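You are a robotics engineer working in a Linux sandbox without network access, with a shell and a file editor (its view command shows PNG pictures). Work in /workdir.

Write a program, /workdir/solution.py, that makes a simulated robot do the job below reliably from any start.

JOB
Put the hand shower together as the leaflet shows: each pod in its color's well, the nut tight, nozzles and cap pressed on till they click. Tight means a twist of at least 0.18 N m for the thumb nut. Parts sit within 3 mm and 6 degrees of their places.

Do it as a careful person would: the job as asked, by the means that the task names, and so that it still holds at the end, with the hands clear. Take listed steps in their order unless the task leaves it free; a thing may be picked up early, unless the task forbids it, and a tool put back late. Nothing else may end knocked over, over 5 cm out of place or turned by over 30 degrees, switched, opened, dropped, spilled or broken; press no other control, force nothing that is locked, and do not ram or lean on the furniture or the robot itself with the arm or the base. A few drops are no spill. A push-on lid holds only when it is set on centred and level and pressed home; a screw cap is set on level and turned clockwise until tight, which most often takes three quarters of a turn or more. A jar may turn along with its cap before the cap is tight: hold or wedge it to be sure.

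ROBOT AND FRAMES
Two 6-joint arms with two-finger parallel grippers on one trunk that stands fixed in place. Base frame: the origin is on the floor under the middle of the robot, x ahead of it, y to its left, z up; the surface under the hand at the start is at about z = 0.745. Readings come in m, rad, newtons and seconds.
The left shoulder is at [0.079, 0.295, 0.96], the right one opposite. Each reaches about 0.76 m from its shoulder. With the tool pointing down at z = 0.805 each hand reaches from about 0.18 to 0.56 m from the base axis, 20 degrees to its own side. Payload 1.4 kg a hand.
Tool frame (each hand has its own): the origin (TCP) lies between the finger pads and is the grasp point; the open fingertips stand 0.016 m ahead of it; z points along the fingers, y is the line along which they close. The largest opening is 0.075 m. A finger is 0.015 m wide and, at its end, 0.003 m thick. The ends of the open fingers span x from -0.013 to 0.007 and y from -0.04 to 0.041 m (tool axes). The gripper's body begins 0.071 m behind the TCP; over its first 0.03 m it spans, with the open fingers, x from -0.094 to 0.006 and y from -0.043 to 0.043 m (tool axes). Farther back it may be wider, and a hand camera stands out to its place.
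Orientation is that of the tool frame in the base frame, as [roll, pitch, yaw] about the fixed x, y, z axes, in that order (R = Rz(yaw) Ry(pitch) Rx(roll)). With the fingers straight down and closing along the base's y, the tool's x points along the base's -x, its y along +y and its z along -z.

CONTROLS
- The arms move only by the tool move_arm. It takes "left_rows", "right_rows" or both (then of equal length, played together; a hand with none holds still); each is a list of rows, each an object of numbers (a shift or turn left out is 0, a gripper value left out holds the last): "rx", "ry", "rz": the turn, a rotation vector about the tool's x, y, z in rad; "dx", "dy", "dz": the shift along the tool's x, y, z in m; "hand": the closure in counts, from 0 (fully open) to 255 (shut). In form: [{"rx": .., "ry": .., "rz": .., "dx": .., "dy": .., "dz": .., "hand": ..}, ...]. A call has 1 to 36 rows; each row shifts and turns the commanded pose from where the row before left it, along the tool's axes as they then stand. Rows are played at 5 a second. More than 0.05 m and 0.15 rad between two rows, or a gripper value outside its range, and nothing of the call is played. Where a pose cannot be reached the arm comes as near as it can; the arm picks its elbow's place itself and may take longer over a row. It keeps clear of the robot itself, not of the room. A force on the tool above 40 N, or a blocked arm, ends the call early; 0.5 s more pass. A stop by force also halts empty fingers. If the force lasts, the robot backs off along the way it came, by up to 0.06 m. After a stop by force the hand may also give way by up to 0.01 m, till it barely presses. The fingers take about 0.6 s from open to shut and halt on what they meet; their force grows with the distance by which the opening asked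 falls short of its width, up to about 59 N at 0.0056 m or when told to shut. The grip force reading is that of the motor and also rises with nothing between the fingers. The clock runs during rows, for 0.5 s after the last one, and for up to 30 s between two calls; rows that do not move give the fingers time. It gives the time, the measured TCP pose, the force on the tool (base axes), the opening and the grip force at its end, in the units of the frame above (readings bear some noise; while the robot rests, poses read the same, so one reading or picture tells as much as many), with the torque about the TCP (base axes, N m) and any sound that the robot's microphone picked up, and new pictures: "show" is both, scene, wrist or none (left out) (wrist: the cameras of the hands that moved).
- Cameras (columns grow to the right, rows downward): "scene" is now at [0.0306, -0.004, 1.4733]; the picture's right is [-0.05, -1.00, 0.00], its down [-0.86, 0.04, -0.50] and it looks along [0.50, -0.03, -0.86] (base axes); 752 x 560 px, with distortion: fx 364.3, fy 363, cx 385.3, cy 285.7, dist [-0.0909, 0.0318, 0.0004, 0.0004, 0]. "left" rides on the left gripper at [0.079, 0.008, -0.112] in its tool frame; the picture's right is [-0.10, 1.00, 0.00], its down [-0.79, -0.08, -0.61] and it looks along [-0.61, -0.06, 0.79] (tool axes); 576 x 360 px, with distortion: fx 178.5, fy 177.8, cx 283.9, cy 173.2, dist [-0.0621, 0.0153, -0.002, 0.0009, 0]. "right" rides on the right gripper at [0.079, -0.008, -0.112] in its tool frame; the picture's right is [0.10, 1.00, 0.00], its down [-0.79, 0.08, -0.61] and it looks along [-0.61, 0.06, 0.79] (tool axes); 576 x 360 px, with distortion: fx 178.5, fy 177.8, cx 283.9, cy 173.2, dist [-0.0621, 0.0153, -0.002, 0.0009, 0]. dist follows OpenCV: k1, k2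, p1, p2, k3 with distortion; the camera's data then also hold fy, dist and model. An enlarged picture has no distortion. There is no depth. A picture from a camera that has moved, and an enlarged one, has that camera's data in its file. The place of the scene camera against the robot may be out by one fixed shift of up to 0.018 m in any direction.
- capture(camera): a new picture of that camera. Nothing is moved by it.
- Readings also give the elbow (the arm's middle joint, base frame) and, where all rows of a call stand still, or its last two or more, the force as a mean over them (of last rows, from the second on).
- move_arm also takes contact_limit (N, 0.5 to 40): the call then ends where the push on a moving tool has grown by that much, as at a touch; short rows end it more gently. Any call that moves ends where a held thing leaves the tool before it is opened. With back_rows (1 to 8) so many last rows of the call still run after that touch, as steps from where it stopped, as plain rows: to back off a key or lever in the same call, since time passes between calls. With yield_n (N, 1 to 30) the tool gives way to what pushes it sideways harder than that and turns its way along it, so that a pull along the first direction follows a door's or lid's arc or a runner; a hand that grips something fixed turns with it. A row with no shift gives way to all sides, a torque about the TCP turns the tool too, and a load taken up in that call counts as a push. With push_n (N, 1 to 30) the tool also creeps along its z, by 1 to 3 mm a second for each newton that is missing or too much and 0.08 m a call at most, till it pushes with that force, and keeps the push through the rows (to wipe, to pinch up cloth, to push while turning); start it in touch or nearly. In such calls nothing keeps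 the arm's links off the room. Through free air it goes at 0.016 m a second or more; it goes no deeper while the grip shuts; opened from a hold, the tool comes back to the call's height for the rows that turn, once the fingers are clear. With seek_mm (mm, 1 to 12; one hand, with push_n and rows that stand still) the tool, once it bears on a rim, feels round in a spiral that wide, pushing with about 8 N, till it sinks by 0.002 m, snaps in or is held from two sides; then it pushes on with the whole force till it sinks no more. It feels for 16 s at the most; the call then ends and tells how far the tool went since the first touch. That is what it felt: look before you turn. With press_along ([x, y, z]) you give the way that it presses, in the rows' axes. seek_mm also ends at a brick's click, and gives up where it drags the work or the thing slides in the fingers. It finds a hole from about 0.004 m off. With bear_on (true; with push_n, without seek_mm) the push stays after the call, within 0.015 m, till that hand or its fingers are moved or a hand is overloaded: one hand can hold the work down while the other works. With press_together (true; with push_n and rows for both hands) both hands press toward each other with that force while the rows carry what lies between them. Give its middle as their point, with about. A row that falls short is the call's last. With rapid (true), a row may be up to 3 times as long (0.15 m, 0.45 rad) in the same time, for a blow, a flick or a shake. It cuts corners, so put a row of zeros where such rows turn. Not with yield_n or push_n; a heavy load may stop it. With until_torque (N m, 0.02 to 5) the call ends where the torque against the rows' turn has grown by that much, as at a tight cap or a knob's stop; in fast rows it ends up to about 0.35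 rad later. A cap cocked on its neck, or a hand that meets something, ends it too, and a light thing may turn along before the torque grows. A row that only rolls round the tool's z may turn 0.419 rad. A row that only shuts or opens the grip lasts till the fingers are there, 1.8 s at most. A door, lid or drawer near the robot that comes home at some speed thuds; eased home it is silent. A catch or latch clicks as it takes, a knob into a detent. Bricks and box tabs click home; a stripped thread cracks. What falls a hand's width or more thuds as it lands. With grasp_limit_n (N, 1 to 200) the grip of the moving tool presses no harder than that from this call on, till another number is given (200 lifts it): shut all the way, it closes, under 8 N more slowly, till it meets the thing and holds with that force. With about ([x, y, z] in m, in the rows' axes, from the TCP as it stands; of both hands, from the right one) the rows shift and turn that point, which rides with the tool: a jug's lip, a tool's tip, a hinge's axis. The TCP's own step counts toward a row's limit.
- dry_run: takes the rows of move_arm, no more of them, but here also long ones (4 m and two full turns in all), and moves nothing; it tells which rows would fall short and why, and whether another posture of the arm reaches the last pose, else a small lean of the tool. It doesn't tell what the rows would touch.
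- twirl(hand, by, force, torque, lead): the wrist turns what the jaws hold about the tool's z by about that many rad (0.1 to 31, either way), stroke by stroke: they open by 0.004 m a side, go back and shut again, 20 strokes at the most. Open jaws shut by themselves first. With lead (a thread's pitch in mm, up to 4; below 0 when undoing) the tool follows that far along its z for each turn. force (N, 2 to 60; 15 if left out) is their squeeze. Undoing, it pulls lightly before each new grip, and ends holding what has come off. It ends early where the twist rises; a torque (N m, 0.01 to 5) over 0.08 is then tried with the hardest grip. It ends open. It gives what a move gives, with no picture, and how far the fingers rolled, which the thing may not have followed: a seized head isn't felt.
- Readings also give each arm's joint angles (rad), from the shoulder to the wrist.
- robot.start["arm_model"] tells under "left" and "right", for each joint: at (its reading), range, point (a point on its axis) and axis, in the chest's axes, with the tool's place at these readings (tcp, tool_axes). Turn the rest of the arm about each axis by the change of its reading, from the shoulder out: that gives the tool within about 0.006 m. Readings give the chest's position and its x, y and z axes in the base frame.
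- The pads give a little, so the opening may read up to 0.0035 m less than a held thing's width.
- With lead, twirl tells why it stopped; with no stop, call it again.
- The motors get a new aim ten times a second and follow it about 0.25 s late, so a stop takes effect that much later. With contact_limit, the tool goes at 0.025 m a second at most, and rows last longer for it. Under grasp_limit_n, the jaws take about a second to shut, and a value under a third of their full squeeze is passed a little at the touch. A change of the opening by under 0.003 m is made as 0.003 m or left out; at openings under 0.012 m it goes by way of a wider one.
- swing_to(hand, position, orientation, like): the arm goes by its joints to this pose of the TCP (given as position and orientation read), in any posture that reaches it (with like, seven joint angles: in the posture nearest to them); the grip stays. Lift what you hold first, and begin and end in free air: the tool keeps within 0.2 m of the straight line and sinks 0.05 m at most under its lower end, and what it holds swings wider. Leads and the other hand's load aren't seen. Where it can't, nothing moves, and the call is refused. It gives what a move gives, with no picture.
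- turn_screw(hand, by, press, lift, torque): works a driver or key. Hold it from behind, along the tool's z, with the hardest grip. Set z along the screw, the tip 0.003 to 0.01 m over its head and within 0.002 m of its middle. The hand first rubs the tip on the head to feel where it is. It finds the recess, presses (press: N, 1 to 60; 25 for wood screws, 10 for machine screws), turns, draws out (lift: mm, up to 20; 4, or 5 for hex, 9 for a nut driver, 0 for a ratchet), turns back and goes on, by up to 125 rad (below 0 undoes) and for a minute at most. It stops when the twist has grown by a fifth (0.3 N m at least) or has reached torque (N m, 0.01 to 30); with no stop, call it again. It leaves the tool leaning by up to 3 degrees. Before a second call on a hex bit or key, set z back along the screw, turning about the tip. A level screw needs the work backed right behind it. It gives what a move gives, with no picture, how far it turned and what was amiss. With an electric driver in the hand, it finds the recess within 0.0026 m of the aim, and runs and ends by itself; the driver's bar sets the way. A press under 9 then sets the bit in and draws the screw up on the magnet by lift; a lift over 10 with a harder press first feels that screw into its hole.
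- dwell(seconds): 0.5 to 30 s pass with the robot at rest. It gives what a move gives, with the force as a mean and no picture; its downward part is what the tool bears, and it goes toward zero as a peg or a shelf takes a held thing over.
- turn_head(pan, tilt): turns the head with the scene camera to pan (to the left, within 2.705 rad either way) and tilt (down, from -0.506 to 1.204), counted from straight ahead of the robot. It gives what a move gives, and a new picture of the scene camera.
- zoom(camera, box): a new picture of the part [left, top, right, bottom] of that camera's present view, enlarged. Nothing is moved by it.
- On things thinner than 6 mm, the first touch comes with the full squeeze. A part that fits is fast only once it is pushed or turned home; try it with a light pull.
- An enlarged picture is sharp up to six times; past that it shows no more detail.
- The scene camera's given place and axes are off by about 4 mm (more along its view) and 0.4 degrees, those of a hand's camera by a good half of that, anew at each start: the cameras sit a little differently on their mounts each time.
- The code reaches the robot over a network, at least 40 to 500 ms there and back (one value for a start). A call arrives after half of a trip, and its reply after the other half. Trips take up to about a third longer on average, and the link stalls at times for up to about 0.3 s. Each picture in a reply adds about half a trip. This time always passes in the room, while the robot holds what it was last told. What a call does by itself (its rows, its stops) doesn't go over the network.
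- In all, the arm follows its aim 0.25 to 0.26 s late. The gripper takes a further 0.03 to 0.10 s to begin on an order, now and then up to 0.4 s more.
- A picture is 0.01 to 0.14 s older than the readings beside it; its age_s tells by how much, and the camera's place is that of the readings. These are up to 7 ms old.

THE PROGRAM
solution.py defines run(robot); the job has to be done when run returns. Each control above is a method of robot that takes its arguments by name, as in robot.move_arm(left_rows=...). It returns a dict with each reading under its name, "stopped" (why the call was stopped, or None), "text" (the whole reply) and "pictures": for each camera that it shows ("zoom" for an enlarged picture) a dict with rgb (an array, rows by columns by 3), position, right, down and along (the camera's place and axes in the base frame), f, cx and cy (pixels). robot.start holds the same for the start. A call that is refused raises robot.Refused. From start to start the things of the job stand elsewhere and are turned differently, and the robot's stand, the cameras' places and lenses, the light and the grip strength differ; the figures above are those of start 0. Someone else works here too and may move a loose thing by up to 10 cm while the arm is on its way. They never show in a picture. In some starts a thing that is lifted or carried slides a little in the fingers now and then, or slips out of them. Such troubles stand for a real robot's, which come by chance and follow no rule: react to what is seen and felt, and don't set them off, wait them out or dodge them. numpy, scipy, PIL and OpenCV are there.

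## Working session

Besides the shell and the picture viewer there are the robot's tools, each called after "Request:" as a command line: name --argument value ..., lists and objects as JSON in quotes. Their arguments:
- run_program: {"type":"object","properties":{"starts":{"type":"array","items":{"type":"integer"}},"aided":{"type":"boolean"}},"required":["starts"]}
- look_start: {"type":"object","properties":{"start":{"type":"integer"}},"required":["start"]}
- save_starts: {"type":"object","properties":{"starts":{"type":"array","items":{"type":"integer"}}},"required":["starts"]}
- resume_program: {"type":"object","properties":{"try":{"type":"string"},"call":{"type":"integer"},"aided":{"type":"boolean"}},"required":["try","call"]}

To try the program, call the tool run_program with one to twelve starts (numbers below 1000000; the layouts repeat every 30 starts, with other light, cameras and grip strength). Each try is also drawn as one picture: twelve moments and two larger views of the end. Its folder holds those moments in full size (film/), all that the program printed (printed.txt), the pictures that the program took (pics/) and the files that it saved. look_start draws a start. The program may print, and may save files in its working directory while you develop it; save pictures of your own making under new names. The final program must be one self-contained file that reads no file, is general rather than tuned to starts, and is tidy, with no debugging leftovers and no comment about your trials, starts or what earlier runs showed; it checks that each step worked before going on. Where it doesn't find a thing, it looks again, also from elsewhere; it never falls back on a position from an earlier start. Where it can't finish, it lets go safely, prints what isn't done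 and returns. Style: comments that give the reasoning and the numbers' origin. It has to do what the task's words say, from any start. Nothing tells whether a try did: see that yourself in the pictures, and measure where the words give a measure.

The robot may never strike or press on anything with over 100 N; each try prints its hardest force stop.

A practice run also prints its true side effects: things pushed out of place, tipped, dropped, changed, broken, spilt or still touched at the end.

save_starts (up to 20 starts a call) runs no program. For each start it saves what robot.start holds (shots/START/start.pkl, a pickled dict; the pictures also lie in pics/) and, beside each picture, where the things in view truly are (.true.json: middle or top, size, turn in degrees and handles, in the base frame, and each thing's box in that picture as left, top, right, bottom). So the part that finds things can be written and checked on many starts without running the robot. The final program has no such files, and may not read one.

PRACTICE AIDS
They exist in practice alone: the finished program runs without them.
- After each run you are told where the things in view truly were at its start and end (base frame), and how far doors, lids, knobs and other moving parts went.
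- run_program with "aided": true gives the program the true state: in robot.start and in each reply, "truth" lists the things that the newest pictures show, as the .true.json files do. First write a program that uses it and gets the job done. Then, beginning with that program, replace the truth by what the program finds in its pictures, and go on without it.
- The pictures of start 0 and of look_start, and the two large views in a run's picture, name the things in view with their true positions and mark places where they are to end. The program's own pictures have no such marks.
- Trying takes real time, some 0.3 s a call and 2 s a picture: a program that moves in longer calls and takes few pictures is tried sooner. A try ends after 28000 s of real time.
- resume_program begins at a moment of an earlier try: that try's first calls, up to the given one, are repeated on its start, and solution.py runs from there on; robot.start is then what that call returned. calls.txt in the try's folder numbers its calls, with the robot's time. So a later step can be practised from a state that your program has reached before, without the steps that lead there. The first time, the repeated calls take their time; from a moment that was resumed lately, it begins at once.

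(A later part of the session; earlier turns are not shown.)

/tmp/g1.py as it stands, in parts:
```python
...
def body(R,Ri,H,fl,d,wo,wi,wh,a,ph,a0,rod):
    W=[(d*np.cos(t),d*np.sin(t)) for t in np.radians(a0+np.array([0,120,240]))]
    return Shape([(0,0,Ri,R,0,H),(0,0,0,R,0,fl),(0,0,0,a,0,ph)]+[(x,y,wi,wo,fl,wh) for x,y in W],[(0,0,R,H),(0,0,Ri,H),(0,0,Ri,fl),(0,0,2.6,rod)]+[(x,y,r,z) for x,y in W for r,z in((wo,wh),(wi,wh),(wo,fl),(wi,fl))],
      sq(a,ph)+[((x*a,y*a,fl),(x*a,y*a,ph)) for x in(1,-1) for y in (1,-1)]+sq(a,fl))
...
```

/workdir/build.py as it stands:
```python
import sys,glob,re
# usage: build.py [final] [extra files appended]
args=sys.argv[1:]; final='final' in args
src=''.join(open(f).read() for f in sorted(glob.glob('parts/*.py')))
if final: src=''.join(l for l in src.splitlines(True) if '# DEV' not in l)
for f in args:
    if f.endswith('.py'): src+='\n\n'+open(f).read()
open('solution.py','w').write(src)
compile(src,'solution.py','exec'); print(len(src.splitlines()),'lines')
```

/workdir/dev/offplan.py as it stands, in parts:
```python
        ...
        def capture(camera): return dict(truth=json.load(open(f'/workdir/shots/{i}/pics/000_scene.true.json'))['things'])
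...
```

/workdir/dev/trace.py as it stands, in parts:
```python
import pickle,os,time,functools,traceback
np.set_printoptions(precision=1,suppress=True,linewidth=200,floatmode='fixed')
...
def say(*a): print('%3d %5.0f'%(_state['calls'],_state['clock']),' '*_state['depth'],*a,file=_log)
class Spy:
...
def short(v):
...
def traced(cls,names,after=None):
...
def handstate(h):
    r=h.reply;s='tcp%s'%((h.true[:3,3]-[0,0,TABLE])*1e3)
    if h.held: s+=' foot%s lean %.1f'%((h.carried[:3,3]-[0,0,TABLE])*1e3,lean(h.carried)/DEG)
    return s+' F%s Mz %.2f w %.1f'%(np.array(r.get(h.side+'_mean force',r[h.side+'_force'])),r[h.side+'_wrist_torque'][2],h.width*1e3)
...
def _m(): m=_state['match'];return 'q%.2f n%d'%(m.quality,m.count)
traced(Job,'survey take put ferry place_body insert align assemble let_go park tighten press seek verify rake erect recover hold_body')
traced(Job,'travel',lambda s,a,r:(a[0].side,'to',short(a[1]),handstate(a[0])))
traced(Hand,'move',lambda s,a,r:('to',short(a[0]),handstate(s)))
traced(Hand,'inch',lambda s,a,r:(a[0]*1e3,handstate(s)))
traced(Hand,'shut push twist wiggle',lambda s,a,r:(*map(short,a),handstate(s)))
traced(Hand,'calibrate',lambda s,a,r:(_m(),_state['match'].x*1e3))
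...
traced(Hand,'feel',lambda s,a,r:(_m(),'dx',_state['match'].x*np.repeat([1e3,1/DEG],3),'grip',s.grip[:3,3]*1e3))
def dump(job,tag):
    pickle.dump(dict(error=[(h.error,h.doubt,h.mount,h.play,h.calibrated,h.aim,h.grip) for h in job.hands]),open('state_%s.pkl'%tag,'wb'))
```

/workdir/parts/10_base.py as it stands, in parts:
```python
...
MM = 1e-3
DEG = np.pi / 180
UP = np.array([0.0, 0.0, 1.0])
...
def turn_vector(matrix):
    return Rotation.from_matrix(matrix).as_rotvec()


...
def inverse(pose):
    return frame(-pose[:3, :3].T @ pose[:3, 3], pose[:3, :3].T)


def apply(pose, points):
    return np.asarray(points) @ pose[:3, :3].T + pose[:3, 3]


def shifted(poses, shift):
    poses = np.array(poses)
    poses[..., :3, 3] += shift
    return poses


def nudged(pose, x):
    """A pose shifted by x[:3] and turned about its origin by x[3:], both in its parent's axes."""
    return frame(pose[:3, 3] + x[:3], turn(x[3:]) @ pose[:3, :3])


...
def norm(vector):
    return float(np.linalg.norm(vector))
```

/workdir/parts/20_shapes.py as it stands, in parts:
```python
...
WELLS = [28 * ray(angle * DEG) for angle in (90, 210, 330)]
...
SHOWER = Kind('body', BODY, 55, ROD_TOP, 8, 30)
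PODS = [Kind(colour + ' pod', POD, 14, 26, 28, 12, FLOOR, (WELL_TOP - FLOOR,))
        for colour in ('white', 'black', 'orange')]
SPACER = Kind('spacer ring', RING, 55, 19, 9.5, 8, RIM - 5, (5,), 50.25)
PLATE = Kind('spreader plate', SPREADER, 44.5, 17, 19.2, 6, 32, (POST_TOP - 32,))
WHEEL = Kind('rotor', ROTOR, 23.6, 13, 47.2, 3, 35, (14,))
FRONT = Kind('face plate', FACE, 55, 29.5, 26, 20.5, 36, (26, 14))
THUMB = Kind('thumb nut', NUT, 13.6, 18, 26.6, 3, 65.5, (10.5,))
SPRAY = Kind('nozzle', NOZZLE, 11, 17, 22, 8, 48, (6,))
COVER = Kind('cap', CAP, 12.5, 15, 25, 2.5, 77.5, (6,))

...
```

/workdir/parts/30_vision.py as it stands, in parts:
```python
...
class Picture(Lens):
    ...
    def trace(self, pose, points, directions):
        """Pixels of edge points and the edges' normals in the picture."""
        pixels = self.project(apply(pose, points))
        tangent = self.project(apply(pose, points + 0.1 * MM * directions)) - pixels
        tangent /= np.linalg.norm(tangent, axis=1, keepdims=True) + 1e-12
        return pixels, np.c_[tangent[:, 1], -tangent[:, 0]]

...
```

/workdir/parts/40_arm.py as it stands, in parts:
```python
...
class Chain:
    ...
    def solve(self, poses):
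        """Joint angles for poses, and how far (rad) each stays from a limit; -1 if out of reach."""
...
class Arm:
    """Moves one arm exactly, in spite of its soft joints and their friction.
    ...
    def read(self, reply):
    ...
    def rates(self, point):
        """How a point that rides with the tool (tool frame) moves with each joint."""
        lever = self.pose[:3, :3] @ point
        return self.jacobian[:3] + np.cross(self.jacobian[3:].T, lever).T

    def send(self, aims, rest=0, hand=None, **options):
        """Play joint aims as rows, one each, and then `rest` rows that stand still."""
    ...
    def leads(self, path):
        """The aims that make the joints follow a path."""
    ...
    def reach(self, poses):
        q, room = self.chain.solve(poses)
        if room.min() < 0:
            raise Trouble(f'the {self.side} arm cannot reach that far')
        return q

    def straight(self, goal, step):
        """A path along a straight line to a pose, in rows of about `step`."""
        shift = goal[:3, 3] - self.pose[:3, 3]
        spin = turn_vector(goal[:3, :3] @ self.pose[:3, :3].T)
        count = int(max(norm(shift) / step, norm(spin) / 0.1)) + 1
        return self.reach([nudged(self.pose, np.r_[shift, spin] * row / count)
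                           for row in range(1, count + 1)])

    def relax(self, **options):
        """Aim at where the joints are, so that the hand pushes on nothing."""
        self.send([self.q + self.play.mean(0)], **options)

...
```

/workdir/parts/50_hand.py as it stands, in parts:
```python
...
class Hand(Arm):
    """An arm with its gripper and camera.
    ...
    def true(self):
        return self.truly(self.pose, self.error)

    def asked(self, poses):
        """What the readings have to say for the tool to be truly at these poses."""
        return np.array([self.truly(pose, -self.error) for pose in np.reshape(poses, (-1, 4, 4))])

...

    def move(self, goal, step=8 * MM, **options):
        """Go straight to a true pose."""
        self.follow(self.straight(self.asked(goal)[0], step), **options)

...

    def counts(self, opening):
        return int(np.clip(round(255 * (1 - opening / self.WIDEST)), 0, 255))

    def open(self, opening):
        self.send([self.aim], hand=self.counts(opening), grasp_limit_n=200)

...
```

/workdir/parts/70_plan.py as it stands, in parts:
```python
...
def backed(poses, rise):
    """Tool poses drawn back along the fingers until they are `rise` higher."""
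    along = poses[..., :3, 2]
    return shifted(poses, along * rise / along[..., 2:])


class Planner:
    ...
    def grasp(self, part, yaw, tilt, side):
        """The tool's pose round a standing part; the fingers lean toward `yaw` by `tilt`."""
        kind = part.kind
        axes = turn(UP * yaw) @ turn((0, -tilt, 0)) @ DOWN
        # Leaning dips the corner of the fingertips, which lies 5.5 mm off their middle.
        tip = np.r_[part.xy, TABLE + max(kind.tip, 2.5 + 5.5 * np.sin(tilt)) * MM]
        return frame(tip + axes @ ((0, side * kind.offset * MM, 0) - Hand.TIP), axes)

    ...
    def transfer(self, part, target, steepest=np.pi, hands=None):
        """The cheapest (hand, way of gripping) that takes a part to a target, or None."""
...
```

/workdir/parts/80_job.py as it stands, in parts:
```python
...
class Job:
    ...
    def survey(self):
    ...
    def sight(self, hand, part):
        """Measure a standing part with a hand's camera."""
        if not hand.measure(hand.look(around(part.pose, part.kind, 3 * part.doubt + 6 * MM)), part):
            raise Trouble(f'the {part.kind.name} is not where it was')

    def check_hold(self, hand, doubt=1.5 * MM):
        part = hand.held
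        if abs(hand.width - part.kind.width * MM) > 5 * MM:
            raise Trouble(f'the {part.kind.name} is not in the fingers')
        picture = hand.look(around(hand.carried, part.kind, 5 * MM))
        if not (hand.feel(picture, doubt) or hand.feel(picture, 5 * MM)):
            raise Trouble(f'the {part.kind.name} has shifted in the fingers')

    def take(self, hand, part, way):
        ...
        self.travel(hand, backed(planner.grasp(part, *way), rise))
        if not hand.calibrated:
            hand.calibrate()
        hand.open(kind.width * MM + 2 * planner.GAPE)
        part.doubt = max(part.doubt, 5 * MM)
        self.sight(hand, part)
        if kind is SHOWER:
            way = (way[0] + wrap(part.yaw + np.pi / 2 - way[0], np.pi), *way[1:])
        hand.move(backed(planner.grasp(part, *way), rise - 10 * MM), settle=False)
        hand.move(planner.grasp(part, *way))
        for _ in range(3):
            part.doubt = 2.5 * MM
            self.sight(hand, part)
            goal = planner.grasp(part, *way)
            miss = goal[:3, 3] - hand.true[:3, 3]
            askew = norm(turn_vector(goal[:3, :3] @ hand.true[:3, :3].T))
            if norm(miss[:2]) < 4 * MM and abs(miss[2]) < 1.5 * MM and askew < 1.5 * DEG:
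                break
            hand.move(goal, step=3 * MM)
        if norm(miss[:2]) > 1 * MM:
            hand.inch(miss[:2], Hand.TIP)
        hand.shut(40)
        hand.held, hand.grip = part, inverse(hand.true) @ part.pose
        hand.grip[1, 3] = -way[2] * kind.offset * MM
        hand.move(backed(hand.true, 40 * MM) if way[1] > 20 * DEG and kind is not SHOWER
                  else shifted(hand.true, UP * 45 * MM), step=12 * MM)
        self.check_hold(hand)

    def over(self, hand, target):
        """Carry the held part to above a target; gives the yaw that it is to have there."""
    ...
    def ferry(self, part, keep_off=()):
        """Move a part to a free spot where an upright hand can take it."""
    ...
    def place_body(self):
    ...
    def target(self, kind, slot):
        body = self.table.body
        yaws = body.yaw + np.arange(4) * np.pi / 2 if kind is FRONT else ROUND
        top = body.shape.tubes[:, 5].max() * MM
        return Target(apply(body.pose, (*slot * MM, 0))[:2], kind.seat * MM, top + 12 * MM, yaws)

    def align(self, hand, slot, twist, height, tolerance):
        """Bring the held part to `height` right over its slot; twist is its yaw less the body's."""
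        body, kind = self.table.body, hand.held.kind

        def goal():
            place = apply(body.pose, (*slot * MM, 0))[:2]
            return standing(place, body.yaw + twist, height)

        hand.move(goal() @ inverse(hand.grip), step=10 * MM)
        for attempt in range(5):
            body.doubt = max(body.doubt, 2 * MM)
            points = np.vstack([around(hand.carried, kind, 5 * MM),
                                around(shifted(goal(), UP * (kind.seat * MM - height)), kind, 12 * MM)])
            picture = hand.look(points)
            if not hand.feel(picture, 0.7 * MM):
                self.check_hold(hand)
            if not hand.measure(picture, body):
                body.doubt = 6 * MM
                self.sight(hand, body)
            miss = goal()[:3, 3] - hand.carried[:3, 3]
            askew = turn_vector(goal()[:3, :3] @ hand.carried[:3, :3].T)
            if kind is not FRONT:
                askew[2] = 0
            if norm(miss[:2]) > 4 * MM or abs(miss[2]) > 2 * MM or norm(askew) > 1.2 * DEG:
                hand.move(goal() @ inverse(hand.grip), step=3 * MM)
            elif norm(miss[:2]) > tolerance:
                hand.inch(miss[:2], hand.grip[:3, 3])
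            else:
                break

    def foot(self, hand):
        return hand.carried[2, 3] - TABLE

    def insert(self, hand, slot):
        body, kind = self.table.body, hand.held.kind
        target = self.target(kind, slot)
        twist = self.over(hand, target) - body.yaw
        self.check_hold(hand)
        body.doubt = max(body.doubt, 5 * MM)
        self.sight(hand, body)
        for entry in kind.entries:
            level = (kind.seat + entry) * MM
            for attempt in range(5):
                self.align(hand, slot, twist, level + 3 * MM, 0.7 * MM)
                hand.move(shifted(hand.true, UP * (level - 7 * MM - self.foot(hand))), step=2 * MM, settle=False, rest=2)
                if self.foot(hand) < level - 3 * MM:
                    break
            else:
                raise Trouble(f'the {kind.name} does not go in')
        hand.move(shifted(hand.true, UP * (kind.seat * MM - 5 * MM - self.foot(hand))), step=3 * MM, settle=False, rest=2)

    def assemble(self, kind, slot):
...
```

View /workdir/start0/pics/000_scene.png

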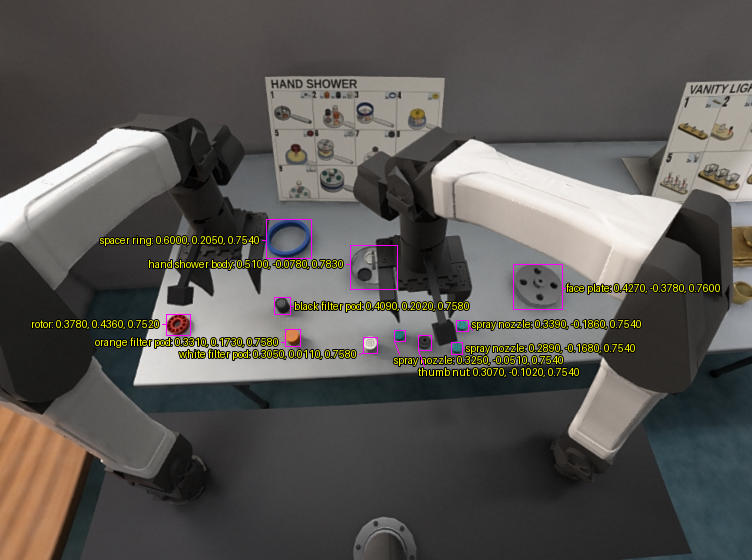

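```bash
cd /workdir && tail -n 75 runs/011_start34/log.txt | cut -c1-220; echo ------; tail -n 32 runs/011_start35/log.txt | cut -c1-220
```

```text
215   366     move to [396.4  37.8  46.6] tcp[395.5  39.3  45.5] foot[369.1  -3.3  23.5] lean 0.4 F[-0.6 -0.4  0.3] Mz 0.01 w 8.7
216   366     feel q0.54 n362 dx [-0.0 -0.1  0.1  0.0  0.0 -0.0] grip [ -1.8 -50.2  22.0]
216   366     measure body q0.57 n829 dx [ 0.5  0.4  0.1 -0.1  0.0  0.0] at [370.1  -4.4] -105.4 err [-3.6  0.1  1.6]
221   373     inch [ 1.0 -0.5] tcp[396.6  38.2  41.4] foot[370.4  -4.5  19.2] lean 0.9 F[ 2.0 -1.1 -0.2] Mz 0.00 w 8.7
222   373     feel q0.53 n361 dx [-0.0 -0.0  0.1  0.0 -0.0 -0.0] grip [ -1.8 -50.2  22.1]
222   373     measure body q0.57 n804 dx [-0.2 -0.3 -0.1  0.1  0.0  0.0] at [370.0  -4.8] -105.5 err [-3.6  0.1  1.6]
223   376     move to [396.7  37.9  46.9] tcp[396.1  38.3  46.5] foot[369.5  -4.3  24.4] lean 0.3 F[ 0.6 -0.8  0.9] Mz 0.01 w 8.7
224   376     feel q0.59 n362 dx [ 0.1  0.0  0.0  0.0  0.1 -0.0] grip [ -1.7 -50.2  22.2]
224   376     measure body q0.57 n865 dx [-0.1  0.6  0.1 -0.0 -0.0 -0.0] at [369.9  -4.2] -105.5 err [-3.6  0.1  1.6]
226   380     inch [0.8 0.4] tcp[396.5  38.5  46.3] foot[369.9  -4.0  23.9] lean 0.5 F[ 1.3 -1.5 -0.2] Mz 0.00 w 8.7
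227   382    move to [396.5  38.5  37.3] tcp[396.0  39.0  38.5] foot[369.5  -3.6  16.2] lean 0.6 F[ 0.6 -0.0  3.0] Mz -0.01 w 8.7
228   384    move to [396.0  39.0  34.3] tcp[396.1  39.1  38.0] foot[369.7  -3.6  15.7] lean 0.6 F[ 2.1 -1.5  5.0] Mz 0.05 w 8.7
228   384   let_go left 0.03
231   388    move to [395.7  38.5  67.7] tcp[393.0  40.5  61.7] F[ 2.1 -1.9  0.0] Mz -0.03 w 17.7
232   388   measure body q0.56 n1382 dx [-0.2  0.1 -0.0 -0.5  0.1  0.1] at [369.7  -4.1] -105.5 err [-4.1  0.2  1.7]
232   388  assemble spreader plate [0.0 0.0]
232   388   take left spreader plate@[400.0 288.0] (-0.03529,0,1)
233   392    travel left to [401.0 288.0  57.5] tcp[398.8 288.2  56.4] F[ 0.7 -0.3 -0.5] Mz 0.01 w 17.7
235   394    measure spreader plate q0.79 n288 dx [-1.7  0.6  0.0  3.3 -0.3 -0.4] at [398.3 288.6] -154.0 err [-0.8 -0.1  1.3]
236   396    move to [399.3 288.6  47.5] tcp[394.5 288.6  46.6] F[-0.6  0.2  0.7] Mz 0.04 w 33.8
237   398    move to [399.3 288.6  21.5] tcp[396.7 288.8  20.9] F[-1.4 -0.3 -0.2] Mz 0.02 w 33.8
238   398    measure spreader plate q0.72 n273 dx [-0.3  0.1 -0.0 -0.2 -0.1 -0.1] at [398.0 288.7] -154.0 err [-1.0 -0.2  1.1]
239   400    inch [2.2 0.1] tcp[399.0 288.8  19.9] F[ 0.7 -1.2 -0.2] Mz -0.01 w 33.8
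240   401    shut 40 tcp[398.6 289.1  19.8] F[ 1.6  0.1 -0.2] Mz 0.02 w 18.1
241   403    move to [398.6 289.1  64.8] tcp[395.6 288.9  63.9] foot[395.0 288.8  44.1] lean 0.1 F[-0.1 -0.2  0.1] Mz 0.00 w 18.1
242   403    feel q0.75 n219 dx [ 0.0  0.3 -0.3  0.0  0.1 -0.0] grip [ 0.8  0.3 19.4]
242   403   insert left [0.0 0.0]
243   408    travel left to [369.7  -4.8 106.5] tcp[367.1  -5.5 105.1] foot[366.9  -4.9  85.6] lean 0.6 F[-2.1  0.7 -0.4] Mz 0.03 w 18.1
244   408    feel q0.72 n220 dx [ 0.2 -0.1 -0.0 -0.2 -0.1  0.0] grip [ 1.0  0.2 19.4]
245   408    measure body q0.61 n487 dx [-1.6  2.3 -0.3 -2.9  0.9  0.1] at [368.2  -1.8] -105.7 err [-3.9  0.7  1.3]
245   408    align left [0.0 0.0] 4.197 0.067 0.0007
246   412     move to [368.4  -2.6  86.4] tcp[367.7  -2.5  83.3] foot[367.5  -1.5  63.8] lean 0.4 F[ 2.6 -1.3  1.0] Mz 0.01 w 18.1
247   412     feel q0.77 n216 dx [ 0.0 -0.0 -0.0 -0.0  0.0  0.0] grip [ 1.0  0.2 19.4]
247   412     measure body q0.62 n348 dx [ 0.6 -0.6 -0.1 -0.0 -0.0 -0.0] at [368.7  -2.4] -105.9 err [-4.0  0.7  1.2]
248   414     move to [369.0  -3.3  86.4] tcp[367.8  -2.7  83.3] foot[367.5  -1.8  63.9] lean 0.2 F[ 3.4 -2.6  1.5] Mz 0.03 w 18.1
249   414     feel q0.76 n216 dx [-0.0  0.0  0.0 -0.0 -0.0  0.0] grip [ 1.0  0.2 19.5]
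249   414     measure body q0.61 n345 dx [ 0.2 -0.1  0.1  0.1  0.0  0.0] at [369.0  -2.5] -105.8 err [-3.9  0.7  1.3]
250   417     move to [369.2  -3.3  86.5] tcp[368.4  -2.1  82.8] foot[368.2  -1.2  63.3] lean 0.2 F[ 0.2 -0.5  0.0] Mz 0.02 w 18.1
251   417     feel q0.76 n216 dx [ 0.1 -0.0 -0.1 -0.0 -0.0  0.0] grip [ 1.1  0.2 19.4]
251   417     measure body q0.62 n344 dx [ 0.2  0.5  0.1  0.1 -0.0 -0.0] at [369.2  -2.0] -105.6 err [-3.8  0.7  1.3]
252   420     move to [369.5  -2.9  86.4] tcp[367.4  -2.0  83.7] foot[367.1  -1.0  64.3] lean 0.3 F[ 1.4 -1.6  0.3] Mz -0.04 w 18.1
253   420     feel q0.74 n218 dx [-0.0 -0.0  0.1  0.0  0.0 -0.0] grip [ 1.1  0.2 19.4]
253   420     measure body q0.60 n340 dx [-0.2 -0.4 -0.1  0.0 -0.0  0.0] at [369.0  -2.4] -105.7 err [-3.8  0.7  1.3]
254   423     move to [369.3  -3.3  86.4] tcp[367.8  -1.9  83.4] foot[367.5  -0.9  63.9] lean 0.3 F[ 1.1 -2.6  0.1] Mz -0.02 w 18.1
255   423     feel q0.75 n214 dx [-0.0 -0.0 -0.0 -0.0 -0.0  0.0] grip [ 1.1  0.1 19.4]
255   423     measure body q0.60 n342 dx [ 0.2  0.2 -0.1 -0.1 -0.0 -0.0] at [369.2  -2.2] -105.7 err [-3.9  0.7  1.3]
256   426     move to [369.5  -3.1  86.4] tcp[367.7  -2.2  84.3] foot[367.4  -1.3  64.9] lean 0.3 F[ 1.4 -1.5 -0.6] Mz 0.03 w 18.1
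257   428    move to [367.7  -2.2  76.4] tcp[368.7  -2.7  76.4] foot[368.6  -1.8  57.0] lean 0.6 F[0.5 0.3 1.2] Mz 0.01 w 18.1
258   431    move to [368.7  -2.7  46.4] tcp[369.7  -2.8  50.5] foot[369.6  -2.0  31.1] lean 0.7 F[ 0.6 -0.1  4.2] Mz -0.01 w 18.1
258   431   let_go left 0.03
261   436    move to [369.6  -3.4  81.3] tcp[368.2  -1.6  76.1] F[ 0.9 -1.0 -1.0] Mz 0.00 w 27.1
262   436   measure body q0.62 n757 dx [-0.4 -0.6 -0.4 -0.1 -0.1  0.1] at [368.8  -2.8] -106.1 err [-3.9  0.6  1.4]
262   436  assemble rotor [0.0 0.0]
262   436   take left rotor@[515.0 309.0] (0.01978,0,1)
263   443    travel left to [516.0 309.0  57.5] tcp[512.6 311.5  54.1] F[-0.8 -1.2 -0.6] Mz -0.01 w 27.1
265   444    measure rotor q0.79 n392 dx [-2.1  0.5  0.0  2.4 -0.2 -0.1] at [512.9 309.5] -78.0 err [-1.5  0.4  1.3]
266   446    move to [513.9 309.5  47.5] tcp[513.0 310.3  47.1] F[0.2 0.3 0.8] Mz 0.02 w 61.1
267   448    move to [513.9 309.5  18.5] tcp[511.0 310.7  16.9] F[-0.5 -0.6 -0.3] Mz 0.03 w 61.1
268   448    measure rotor q0.73 n390 dx [ 0.7  0.1 -0.0 -0.2 -0.2 -0.2] at [513.5 309.6] -78.0 err [-1.7  0.2  1.1]
269   450    move to [514.5 309.6  18.5] tcp[512.3 311.1  19.4] F[-0.3  0.1  0.1] Mz 0.00 w 61.1
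270   450    measure rotor q0.75 n390 dx [ 0.1  0.1  0.0  0.2 -0.0 -0.0] at [513.7 309.7] -78.0 err [-1.5  0.2  1.1]
275   458    inch [ 2.1 -1.4] tcp[512.3 311.2  15.0] F[ 3.8 -0.5  2.7] Mz -0.02 w 61.1
276   460    shut 40 tcp[512.5 313.6  14.9] F[4.7 0.4 2.3] Mz -0.01 w 46.0
277   462    move to [512.5 313.6  59.9] tcp[509.3 313.5  54.6] foot[510.2 313.5  39.7] lean 0.5 F[ 1.6  0.0 -1.7] Mz -0.02 w 46.0
278   462    feel q0.73 n325 dx [-0.6  0.0 -0.1 -0.0 -0.1  0.0] grip [-1.3  0.0 14.8]
278   462   insert left [0.0 0.0]
278   462   !! insert Trouble('the rotor cannot be set down as it is held')
278   462  !! assemble Trouble('the rotor cannot be set down as it is held')
278   462  ution.py", line 1211, in insert
    twist = self.over(hand, target) - body.yaw
            ~~~~~~~~~^^^^^^^^^^^^^^
  File "solution.py", line 1080, in over
    raise Trouble(f'the {hand.held.kind.name} cannot be set down as it is held')
<run_path>.Trouble: the rotor cannot be set down as it is held

------
 49    87     inch [1.5 0.8] tcp[398.0  40.7  40.7] foot[397.9  40.8  13.5] lean 0.3 F[-1.2  0.3 -0.2] Mz -0.05 w 26.6
 50    87     feel q0.71 n98 dx [ 0.1 -0.0 -0.2 -0.0 -0.0 -0.0] grip [ 0.0 -0.2 27.1]
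 50    87     measure body q0.73 n483 dx [ 0.0 -0.4 -0.0 -0.1 -0.0  0.0] at [370.1  36.7] -83.2 err [-3.3 -0.0  0.4]
 51    90     move to [398.3  40.0  42.6] tcp[398.6  40.3  42.8] foot[398.3  40.4  15.7] lean 0.2 F[ 0.6 -0.4 -0.4] Mz -0.01 w 26.6
 52    90     feel q0.69 n99 dx [-0.0 -0.0  0.0 -0.0 -0.0 -0.0] grip [ 0.0 -0.2 27.1]
 52    90     measure body q0.74 n498 dx [-0.1  0.6  0.2  0.1 -0.0  0.0] at [370.1  37.3] -83.1 err [-3.3 -0.0  0.4]
 53    93    move to [398.6  40.2  32.6] tcp[399.1  40.2  33.6] foot[399.0  40.2   6.5] lean 0.6 F[-0.1  0.1  1.4] Mz -0.02 w 26.6
 54    94    move to [399.1  40.2  28.1] tcp[399.5  40.0  31.0] foot[399.5  39.9   3.9] lean 0.8 F[-0.1  0.2  3.1] Mz 0.01 w 26.6
 54    94   let_go left 0.03
 57    99    move to [399.5  39.5  61.8] tcp[398.4  40.1  57.1] F[ 2.7 -0.8  0.4] Mz 0.00 w 35.6
 58    99   measure body q0.68 n1567 dx [-0.1 -0.9 -0.4 -0.3 -0.0  0.0] at [370.0  36.4] -83.4 err [-3.6 -0.0  0.4]
 58    99  assemble black pod [-24.2 -14.0]
 58    99   take left black pod@[ 262.0 -125.0] (-1.912,0,1)
 59   106    travel left to [ 261.7 -125.9   57.5] tcp[ 261.7 -125.9   59.2] F[-0.8  1.6 -0.8] Mz 0.05 w 35.6
 61   107    measure black pod q0.76 n158 dx [-5.1 -2.8 -0.0 -0.9  0.1  0.2] at [ 256.9 -127.8] 135.0 err [-4.5  0.1  0.6]
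 62   109    move to [ 256.6 -128.8   47.5] tcp[ 255.6 -125.6   47.2] F[-0.2  1.9  0.7] Mz -0.07 w 41.6
 63   111    move to [ 256.6 -128.8   27.5] tcp[ 256.7 -127.1   28.6] F[-0.6  2.4  0.3] Mz -0.02 w 41.6
 64   111    measure black pod q0.63 n158 dx [ 0.2  0.8 -0.0 -1.6  0.1  0.0] at [ 257.2 -127.0] 135.0 err [-6.1  0.2  0.7]
 69   119    inch [ 1.1 -0.7] tcp[ 256.8 -125.5   21.4] F[-0.9  0.1 -0.7] Mz 0.01 w 41.6
 70   120    shut 40 tcp[ 256.4 -125.8   21.4] F[ 0.1 -0.2 -0.3] Mz 0.01 w 26.8
 71   122    move to [ 256.4 -125.8   66.4] tcp[ 255.7 -123.6   61.9] foot[ 255.3 -124.2   40.5] lean 0.5 F[-0.7  0.8 -0.1] Mz 0.03 w 26.8
 72   122    feel q0.60 n90 dx [ 0.1 -0.0  0.5  0.0 -1.0  0.0] grip [-0.8 -0.0 21.9]
 72   122   insert left [-24.2 -14.0]
 72   122   !! insert Trouble('the black pod cannot be set down as it is held')
 72   122  !! assemble Trouble('the black pod cannot be set down as it is held')
 72   122  n.py", line 1211, in insert
    twist = self.over(hand, target) - body.yaw
            ~~~~~~~~~^^^^^^^^^^^^^^
  File "solution.py", line 1080, in over
    raise Trouble(f'the {hand.held.kind.name} cannot be set down as it is held')
<run_path>.Trouble: the black pod cannot be set down as it is held
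```

```bash
cd /workdir && python3 - <<'EOF'
import re
p='parts/50_hand.py';s=open(p).read()
a=s.index('    def move(self, goal');b=s.index('    def counts(')
s=s[:a]+'''    def move(self, *goals, step=8 * MM, **options):
        """Go to true poses, one after the other, along straight lines."""
        self.follow(self.straight(self.asked(goals), step), **options)

    def inch(self, shift, point):
        """Shift a point that rides with the tool along the table, finely.

        The big joints stick and then jump by millimetres, so the two wrist joints do it alone.
        """
        goal = apply(self.pose, point)[:2] + shift
        wrist = slice(3, 5)
        urge = np.zeros(2)
        for _ in range(3):
            miss = goal - apply(self.pose, point)[:2]
            if norm(miss) < 0.5 * MM:
                break
            before, tug, rest = self.q[wrist], self.aim.copy(), self.aim.copy()
            step = np.linalg.solve(self.rates(point)[:2, wrist], miss)
            step *= np.abs(step) > 1.2e-3
            rest[wrist] = before + step
            tug[wrist] = rest[wrist] + np.sign(step) * (self.PLAY[wrist] + urge)
            self.send([tug, tug, rest])
            # A joint that has not budged gets a harder tug the next time.
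            urge += 3e-3 * (np.abs(self.q[wrist] - before) < 0.4 * np.abs(step))

    def press(self, force, turning=0.0):
        """Push straight down with `force` (N): each joint is aimed beyond where it is by its load."""
        load = self.jacobian.T @ (0, 0, -force, 0, 0, turning)
        aim = self.q + load / self.STIFFNESS + np.tanh(load / self.STIFFNESS / self.PLAY) * self.PLAY
        self.send(np.linspace(self.aim, aim, 4)[1:], rest=2)

'''+s[b:]
open(p,'w').write(s)
p='parts/40_arm.py';s=open(p).read()
a=s.index('    def straight(');b=s.index('    def relax(')
s=s[:a]+'''    def straight(self, goals, step):
        """A path along straight lines from pose to pose, in rows of about `step`."""
        poses = []
        for start, end in zip([self.pose, *goals], goals):
            shift = end[:3, 3] - start[:3, 3]
            spin = turn_vector(end[:3, :3] @ start[:3, :3].T)
            count = int(max(norm(shift) / step, norm(spin) / 0.1)) + 1
            poses += [nudged(start, np.r_[shift, spin] * row / count) for row in range(1, count + 1)]
        return self.reach(poses)

'''+s[b:]
open(p,'w').write(s)
p='parts/20_shapes.py';s=open(p).read()
s=s.replace("POD, 14, 26, 28, 12,","POD, 14, 26, 28, 13,").replace("19.2, 6, 32","19.2, 7, 32").replace("47.2, 3, 35","47.2, 4.5, 35").replace("26, 20.5, 36","26, 21.5, 36").replace("26.6, 3, 65.5","26.6, 3.5, 65.5").replace("22, 8, 48","22, 9, 48").replace("25, 2.5, 77.5","25, 4, 77.5")
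open(p,'w').write(s)
p='parts/80_job.py';s=open(p).read()
s=s.replace('''        hand.move(backed(planner.grasp(part, *way), rise - 10 * MM), settle=False)
        hand.move(planner.grasp(part, *way))
        for _ in range(3):
            part.doubt = 2.5 * MM
            self.sight(hand, part)
            goal = planner.grasp(part, *way)
            miss = goal[:3, 3] - hand.true[:3, 3]
            askew = norm(turn_vector(goal[:3, :3] @ hand.true[:3, :3].T))
            if norm(miss[:2]) < 4 * MM and abs(miss[2]) < 1.5 * MM and askew < 1.5 * DEG:
                break
            hand.move(goal, step=3 * MM)
        if norm(miss[:2]) > 1 * MM:
            hand.inch(miss[:2], Hand.TIP)
''','''        goal, miss = planner.grasp(part, *way), np.zeros(3)
        for back in (rise - 8 * MM, 12 * MM, 12 * MM, 12 * MM):
            # A short correction would drown in the joints' friction, so the hand comes down anew.
            hand.move(backed(goal, back), shifted(goal, 0.6 * miss))
            part.doubt = 2.5 * MM
            self.sight(hand, part)
            goal = planner.grasp(part, *way)
            miss = goal[:3, 3] - hand.true[:3, 3]
            askew = norm(turn_vector(goal[:3, :3] @ hand.true[:3, :3].T))
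            if norm(miss[:2]) < 4 * MM and abs(miss[2]) < 2 * MM and askew < 1.5 * DEG:
                break
        if norm(miss[:2]) > 1.5 * MM:
            hand.inch(miss[:2], Hand.TIP)
''')
s=s.replace('''            if norm(miss[:2]) > 4 * MM or abs(miss[2]) > 2 * MM or norm(askew) > 1.2 * DEG:
                hand.move(goal() @ inverse(hand.grip), step=3 * MM)
''','''            if norm(miss[:2]) > 4 * MM or abs(miss[2]) > 3.5 * MM or norm(askew) > 1.5 * DEG:
                tool = goal() @ inverse(hand.grip)
                hand.move(shifted(tool, UP * 10 * MM), tool)
''').replace("self.align(hand, slot, twist, level + 3 * MM, 0.7 * MM)","self.align(hand, slot, twist, level + 5 * MM, 0.9 * MM)")
open(p,'w').write(s)
p='dev/trace.py';s=open(p).read()
s=s.replace("traced(Hand,'move',lambda s,a,r:('to',short(a[0]),handstate(s)))","traced(Hand,'move',lambda s,a,r:('to',short(a[-1]),handstate(s)))").replace("shut push twist wiggle","shut press twist wiggle").replace("tighten press seek","tighten seek")
s=s.replace("import pickle,os","import copy,pickle,os")
a=s.index('def dump(job')
s=s[:a]+'''_moves=[];_follow=Arm.follow
def follow(self,path,settle=True,learn=False,**o):
    d=dict(side=self.side,q0=self.q,aim0=self.aim,path=np.array(path),aims=self.leads(path),settle=settle,learn=learn,play=self.play.copy(),held=self.held and self.held.kind.name,call=_state['calls'])
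    _follow(self,path,settle,learn,**o);d.update(q=self.q,J=self.jacobian);_moves.append(d);pickle.dump(_moves,open('moves.pkl','wb'))
Arm.follow=follow
_KINDS=[SHOWER,*PODS,SPACER,PLATE,WHEEL,FRONT,THUMB,SPRAY,COVER]
def _enc(v,memo):
    if isinstance(v,Kind): return ('K',_KINDS.index(v))
    if isinstance(v,Hand) and memo.get('top'): return ('H',v.side)
    if isinstance(v,(Part,Shape,Table)):
        if id(v) in memo: return ('R',id(v))
        memo[id(v)]=1;return ('O',type(v).__name__,id(v),{k:_enc(x,memo) for k,x in vars(v).items()})
    if isinstance(v,(list,tuple,set)): return ('L',type(v).__name__,[_enc(x,memo) for x in v])
    if isinstance(v,dict): return ('D',[(_enc(k,memo),_enc(x,memo)) for k,x in v.items()])
    return ('V',v)
def _dec(e,memo):
    t=e[0]
    if t=='K': return _KINDS[e[1]]
    if t=='H': return memo[e[1]]
    if t=='R': return memo[e[1]]
    if t=='O':
        o=object.__new__(globals()[e[1]]);memo[e[2]]=o;vars(o).update({k:_dec(x,memo) for k,x in e[3].items()});return o
    if t=='L': return dict(list=list,tuple=tuple,set=set)[e[1]](_dec(x,memo) for x in e[2])
    if t=='D': return {_dec(k,memo):_dec(x,memo) for k,x in e[1]}
    return e[1]
def checkpoint(job,tag=''):
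    memo=dict(top=1);st={k:v for k,v in job.robot.start.items() if k!='pictures'}
    st['pictures']={c:{**p,'rgb':np.zeros((*p['rgb'].shape[:2],0))} for c,p in job.robot.start['pictures'].items()}
    d=dict(start=st,job={k:_enc(v,memo) for k,v in vars(job).items() if k not in('robot','hands','planner','scout')},
      hands=[{k:_enc(v,memo) for k,v in vars(h).items() if k not in('robot','reply','chain','lens')} for h in job.hands])
    pickle.dump(d,open('ck_%d.pkl'%_state['calls'],'wb'));say('CHECKPOINT',tag)
def restore(robot,path):
    d=pickle.load(open(path,'rb'));spy=Spy(robot);spy.start=d['start'];job=Job(spy);memo={h.side:h for h in job.hands}
    for k,e in d['job'].items():
        v=_dec(e,memo)
        if k=='table': vars(job.table).update(vars(v))
        else: setattr(job,k,v)
    r=spy.dwell(seconds=0.5)
    for h,hd in zip(job.hands,d['hands']): vars(h).update({k:_dec(e,memo) for k,e in hd.items()});h.read(r)
    return job
'''
open(p,'w').write(s)
EOF
cat > dev/exp4.py <<'EOF'
def run(robot):
    job=Job(Spy(robot))
    try:
        job.survey()
        job.place_body()
        for kind,slot in [(k,np.zeros(2)) for k in (SPACER,)] if 0 else [*zip(PODS,WELLS),*[(k,np.zeros(2)) for k in (SPACER,PLATE,WHEEL,FRONT)]]:
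            for attempt in range(3):
                try: job.assemble(kind,slot);break
                except Trouble:
                    if any(h.held for h in job.hands): raise
                    job.survey()
            checkpoint(job,kind.name)
        kind,slot=THUMB,np.zeros(2);body=job.table.body
        part=[p for p in job.table.loose if p.kind is kind][0]
        choice=job.planner.transfer(part,job.target(kind,slot),1*DEG)
        if not choice:
            job.ferry(part);choice=job.planner.transfer(part,job.target(kind,slot),1*DEG)
        hand,way=choice;job.take(hand,part,way)
        twist=job.over(hand,job.target(kind,slot))-body.yaw
        job.check_hold(hand);body.doubt=5*MM;job.sight(hand,body)
        job.align(hand,slot,twist,81*MM,0.9*MM)
        checkpoint(job,'nut over')
        hand.move(shifted(hand.true,UP*(66*MM-job.foot(hand))),step=2*MM,settle=False,rest=2)
        job.robot.capture(camera='scene');say(_state['truth'])
    except Exception:
        say(traceback.format_exc()[-600:])
EOF
python3 build.py dev/trace.py dev/exp4.py
```

```text
1399 lines
```

Request:
run_program --starts '[34,35,32,37]' --aided true

```text
start 34: the program ran to its end; ended at 498 s after 287 calls; force stops 0; side effects: shw nut is still touched; picture: runs/013_start34/film.png
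truly, at the start (base frame, m): hand shower body middle [0.559, -0.088, 0.783], turned -96.0 degrees; white filter pod middle [0.447, 0.175, 0.758], turned 75.0 degrees; black filter pod middle [0.347, -0.023, 0.758], turned 151.0 degrees; orange filter pod middle [0.366, 0.034, 0.758], turned 61.0 degrees; spacer ring middle [0.576, 0.172, 0.754], turned -127.0 degrees; spreader plate middle [0.4, 0.288, 0.754], turned -154.0 degrees; rotor middle [0.515, 0.309, 0.752], turned -78.0 degrees; face plate middle [0.571, -0.405, 0.76], turned -28.0 degrees; spray nozzle middle [0.42, 0.083, 0.754], turned -26.0 degrees; spray nozzle middle [0.393, -0.257, 0.754], turned -145.0 degrees; spray nozzle middle [0.4, -0.206, 0.754], turned 70.0 degrees; spray nozzle middle [0.406, -0.332, 0.754], turned 138.0 degrees; thumb nut middle [0.456, -0.246, 0.754], turned 124.0 degrees; center cap middle [0.443, -0.094, 0.752], turned 124.0 degrees
truly, at the end (base frame, m): hand shower body middle [0.354, -0.075, 0.783], turned -105.0 degrees; white filter pod middle [0.4, -0.011, 0.764], turned 90.0 degrees; black filter pod middle [0.365, 0.024, 0.764], turned 121.0 degrees; orange filter pod middle [0.353, -0.023, 0.764], turned 28.0 degrees; spacer ring middle [0.374, -0.004, 0.771], turned 140.0 degrees; spreader plate middle [0.373, -0.004, 0.786], turned 163.0 degrees; rotor middle [0.374, -0.005, 0.787], turned -120.0 degrees; face plate middle [0.373, -0.004, 0.796], turned -11.0 degrees; spray nozzle middle [0.42, 0.083, 0.754], turned -26.0 degrees; spray nozzle middle [0.339, -0.225, 0.754], turned -155.0 degrees; spray nozzle middle [0.4, -0.206, 0.754], turned 70.0 degrees; spray nozzle middle [0.406, -0.332, 0.754], turned 138.0 degrees; thumb nut middle [0.373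, -0.004, 0.826], turned 166.0 degrees; center cap middle [0.443, -0.094, 0.752], turned 124.0 degrees

start 35: the program ran to its end; ended at 483 s after 286 calls; force stops 0; side effects: shw nut is still touched; picture: runs/013_start35/film.png
truly, at the start (base frame, m): hand shower body middle [0.466, -0.054, 0.783], turned -99.0 degrees; white filter pod middle [0.358, 0.397, 0.758], turned 104.0 degrees; black filter pod middle [0.262, -0.125, 0.758], turned 135.0 degrees; orange filter pod middle [0.272, 0.378, 0.758], turned -178.0 degrees; spacer ring middle [0.277, 0.124, 0.754], turned 126.0 degrees; spreader plate middle [0.383, 0.272, 0.754], turned 6.0 degrees; rotor middle [0.574, 0.266, 0.752], turned 173.0 degrees; face plate middle [0.544, -0.451, 0.76], turned 84.0 degrees; spray nozzle middle [0.317, -0.047, 0.754], turned 175.0 degrees; spray nozzle middle [0.436, 0.146, 0.754], turned -12.0 degrees; spray nozzle middle [0.327, -0.192, 0.754], turned -35.0 degrees; spray nozzle middle [0.243, -0.429, 0.754], turned -73.0 degrees; thumb nut middle [0.378, -0.222, 0.754], turned 83.0 degrees; center cap middle [0.301, -0.252, 0.752], turned -120.0 degrees; leaflet middle [0.667, -0.038, 0.878], turned -92.0 degrees
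truly, at the end (base frame, m): hand shower body middle [0.38, -0.034, 0.783], turned -84.0 degrees; white filter pod middle [0.399, 0.043, 0.764], turned 90.0 degrees; black filter pod middle [0.355, 0.063, 0.764], turned -164.0 degrees; orange filter pod middle [0.36, 0.015, 0.764], turned 75.0 degrees; spacer ring middle [0.372, 0.04, 0.771], turned 122.0 degrees; spreader plate middle [0.372, 0.04, 0.786], turned -29.0 degrees; rotor middle [0.371, 0.04, 0.787], turned -120.0 degrees; face plate middle [0.372, 0.04, 0.796], turned -175.0 degrees; spray nozzle middle [0.317, -0.047, 0.754], turned 175.0 degrees; spray nozzle middle [0.436, 0.146, 0.754], turned -12.0 degrees; spray nozzle middle [0.327, -0.192, 0.754], turned -35.0 degrees; spray nozzle middle [0.243, -0.429, 0.754], turned -73.0 degrees; thumb nut middle [0.372, 0.04, 0.826], turned 179.0 degrees; center cap middle [0.301, -0.252, 0.752], turned -120.0 degrees; leaflet middle [0.667, -0.038, 0.878], turned -92.0 degrees

start 32: the program ran to its end; ended at 416 s after 290 calls; force stops 0; side effects: shw nut is still touched; picture: runs/013_start32/film.png
truly, at the start (base frame, m): hand shower body middle [0.515, -0.021, 0.783], turned -84.0 degrees; white filter pod middle [0.273, 0.134, 0.758], turned 12.0 degrees; black filter pod middle [0.251, -0.074, 0.758], turned -8.0 degrees; orange filter pod middle [0.353, 0.454, 0.758], turned -110.0 degrees; spacer ring middle [0.533, 0.233, 0.754], turned 104.0 degrees; spreader plate middle [0.275, 0.234, 0.754], turned 96.0 degrees; rotor middle [0.525, 0.426, 0.752], turned 5.0 degrees; face plate middle [0.527, -0.282, 0.76], turned -180.0 degrees; spray nozzle middle [0.298, -0.046, 0.754], turned 163.0 degrees;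 spray nozzle middle [0.364, -0.276, 0.754], turned 62.0 degrees; spray nozzle middle [0.354, 0.128, 0.754], turned 104.0 degrees; spray nozzle middle [0.356, -0.207, 0.754], turned 27.0 degrees; thumb nut middle [0.396, -0.022, 0.754], turned -5.0 degrees; center cap middle [0.26, -0.235, 0.752], turned -161.0 degrees
truly, at the end (base frame, m): hand shower body middle [0.335, -0.006, 0.783], turned -75.0 degrees; white filter pod middle [0.343, 0.073, 0.764], turned 59.0 degrees; black filter pod middle [0.296, 0.085, 0.764], turned 15.0 degrees; orange filter pod middle [0.309, 0.039, 0.764], turned 136.0 degrees; spacer ring middle [0.315, 0.066, 0.771], turned 63.0 degrees; spreader plate middle [0.315, 0.066, 0.786], turned 75.0 degrees; rotor middle [0.315, 0.067, 0.787], turned -17.0 degrees; face plate middle [0.316, 0.066, 0.796], turned -168.0 degrees; spray nozzle middle [0.298, -0.046, 0.754], turned 163.0 degrees; spray nozzle middle [0.364, -0.276, 0.754], turned 62.0 degrees; spray nozzle middle [0.354, 0.128, 0.754], turned 104.0 degrees; spray nozzle middle [0.356, -0.207, 0.754], turned 27.0 degrees; thumb nut middle [0.316, 0.066, 0.826], turned 0.0 degrees; center cap middle [0.26, -0.235, 0.752], turned -161.0 degrees; glass shade middle [0.32, -0.595, 0.775], turned -73.0 degrees; leaflet middle [0.751, 0.044, 0.878], turned -92.0 degrees

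start 37: the program ran to its end; ended at 284 s after 167 calls; force stops 0; side effects: shw pod orange is still touched; picture: runs/013_start37/film.png
truly, at the start (base frame, m): hand shower body middle [0.498, -0.218, 0.783], turned -88.0 degrees; white filter pod middle [0.571, 0.184, 0.758], turned 135.0 degrees; black filter pod middle [0.387, 0.183, 0.758], turned 178.0 degrees; orange filter pod middle [0.41, 0.1, 0.758], turned 76.0 degrees; spacer ring middle [0.543, 0.023, 0.754], turned 122.0 degrees; spreader plate middle [0.425, 0.295, 0.754], turned 103.0 degrees; rotor middle [0.336, -0.029, 0.752], turned -24.0 degrees; face plate middle [0.41, -0.475, 0.76], turned -133.0 degrees; spray nozzle middle [0.342, 0.109, 0.754], turned -178.0 degrees; spray nozzle middle [0.283, -0.102, 0.754], turned -37.0 degrees; spray nozzle middle [0.653, -0.376, 0.754], turned -86.0 degrees; spray nozzle middle [0.587, -0.218, 0.754], turned 82.0 degrees; thumb nut middle [0.405, -0.18, 0.754], turned -27.0 degrees; center cap middle [0.306, -0.268, 0.752], turned -137.0 degrees
truly, at the end (base frame, m): hand shower body middle [0.332, -0.092, 0.783], turned -94.0 degrees; white filter pod middle [0.366, -0.02, 0.764], turned -91.0 degrees; black filter pod middle [0.326, 0.007, 0.768], turned 151.0 degrees; orange filter pod middle [0.322, -0.037, 0.771], turned 0.0 degrees; spacer ring middle [0.543, 0.023, 0.754], turned 122.0 degrees; spreader plate middle [0.425, 0.295, 0.754], turned 103.0 degrees; rotor middle [0.472, 0.176, 0.752], turned 15.0 degrees; face plate middle [0.41, -0.475, 0.76], turned -133.0 degrees; spray nozzle middle [0.342, 0.109, 0.754], turned -178.0 degrees; spray nozzle middle [0.283, -0.102, 0.754], turned -37.0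 degrees; spray nozzle middle [0.653, -0.376, 0.754], turned -86.0 degrees; spray nozzle middle [0.587, -0.218, 0.754], turned 82.0 degrees; thumb nut middle [0.405, -0.18, 0.754], turned -27.0 degrees; center cap middle [0.306, -0.268, 0.752], turned -137.0 degrees; glass shade middle [0.37, -0.795, 0.775], turned -73.0 degrees
```

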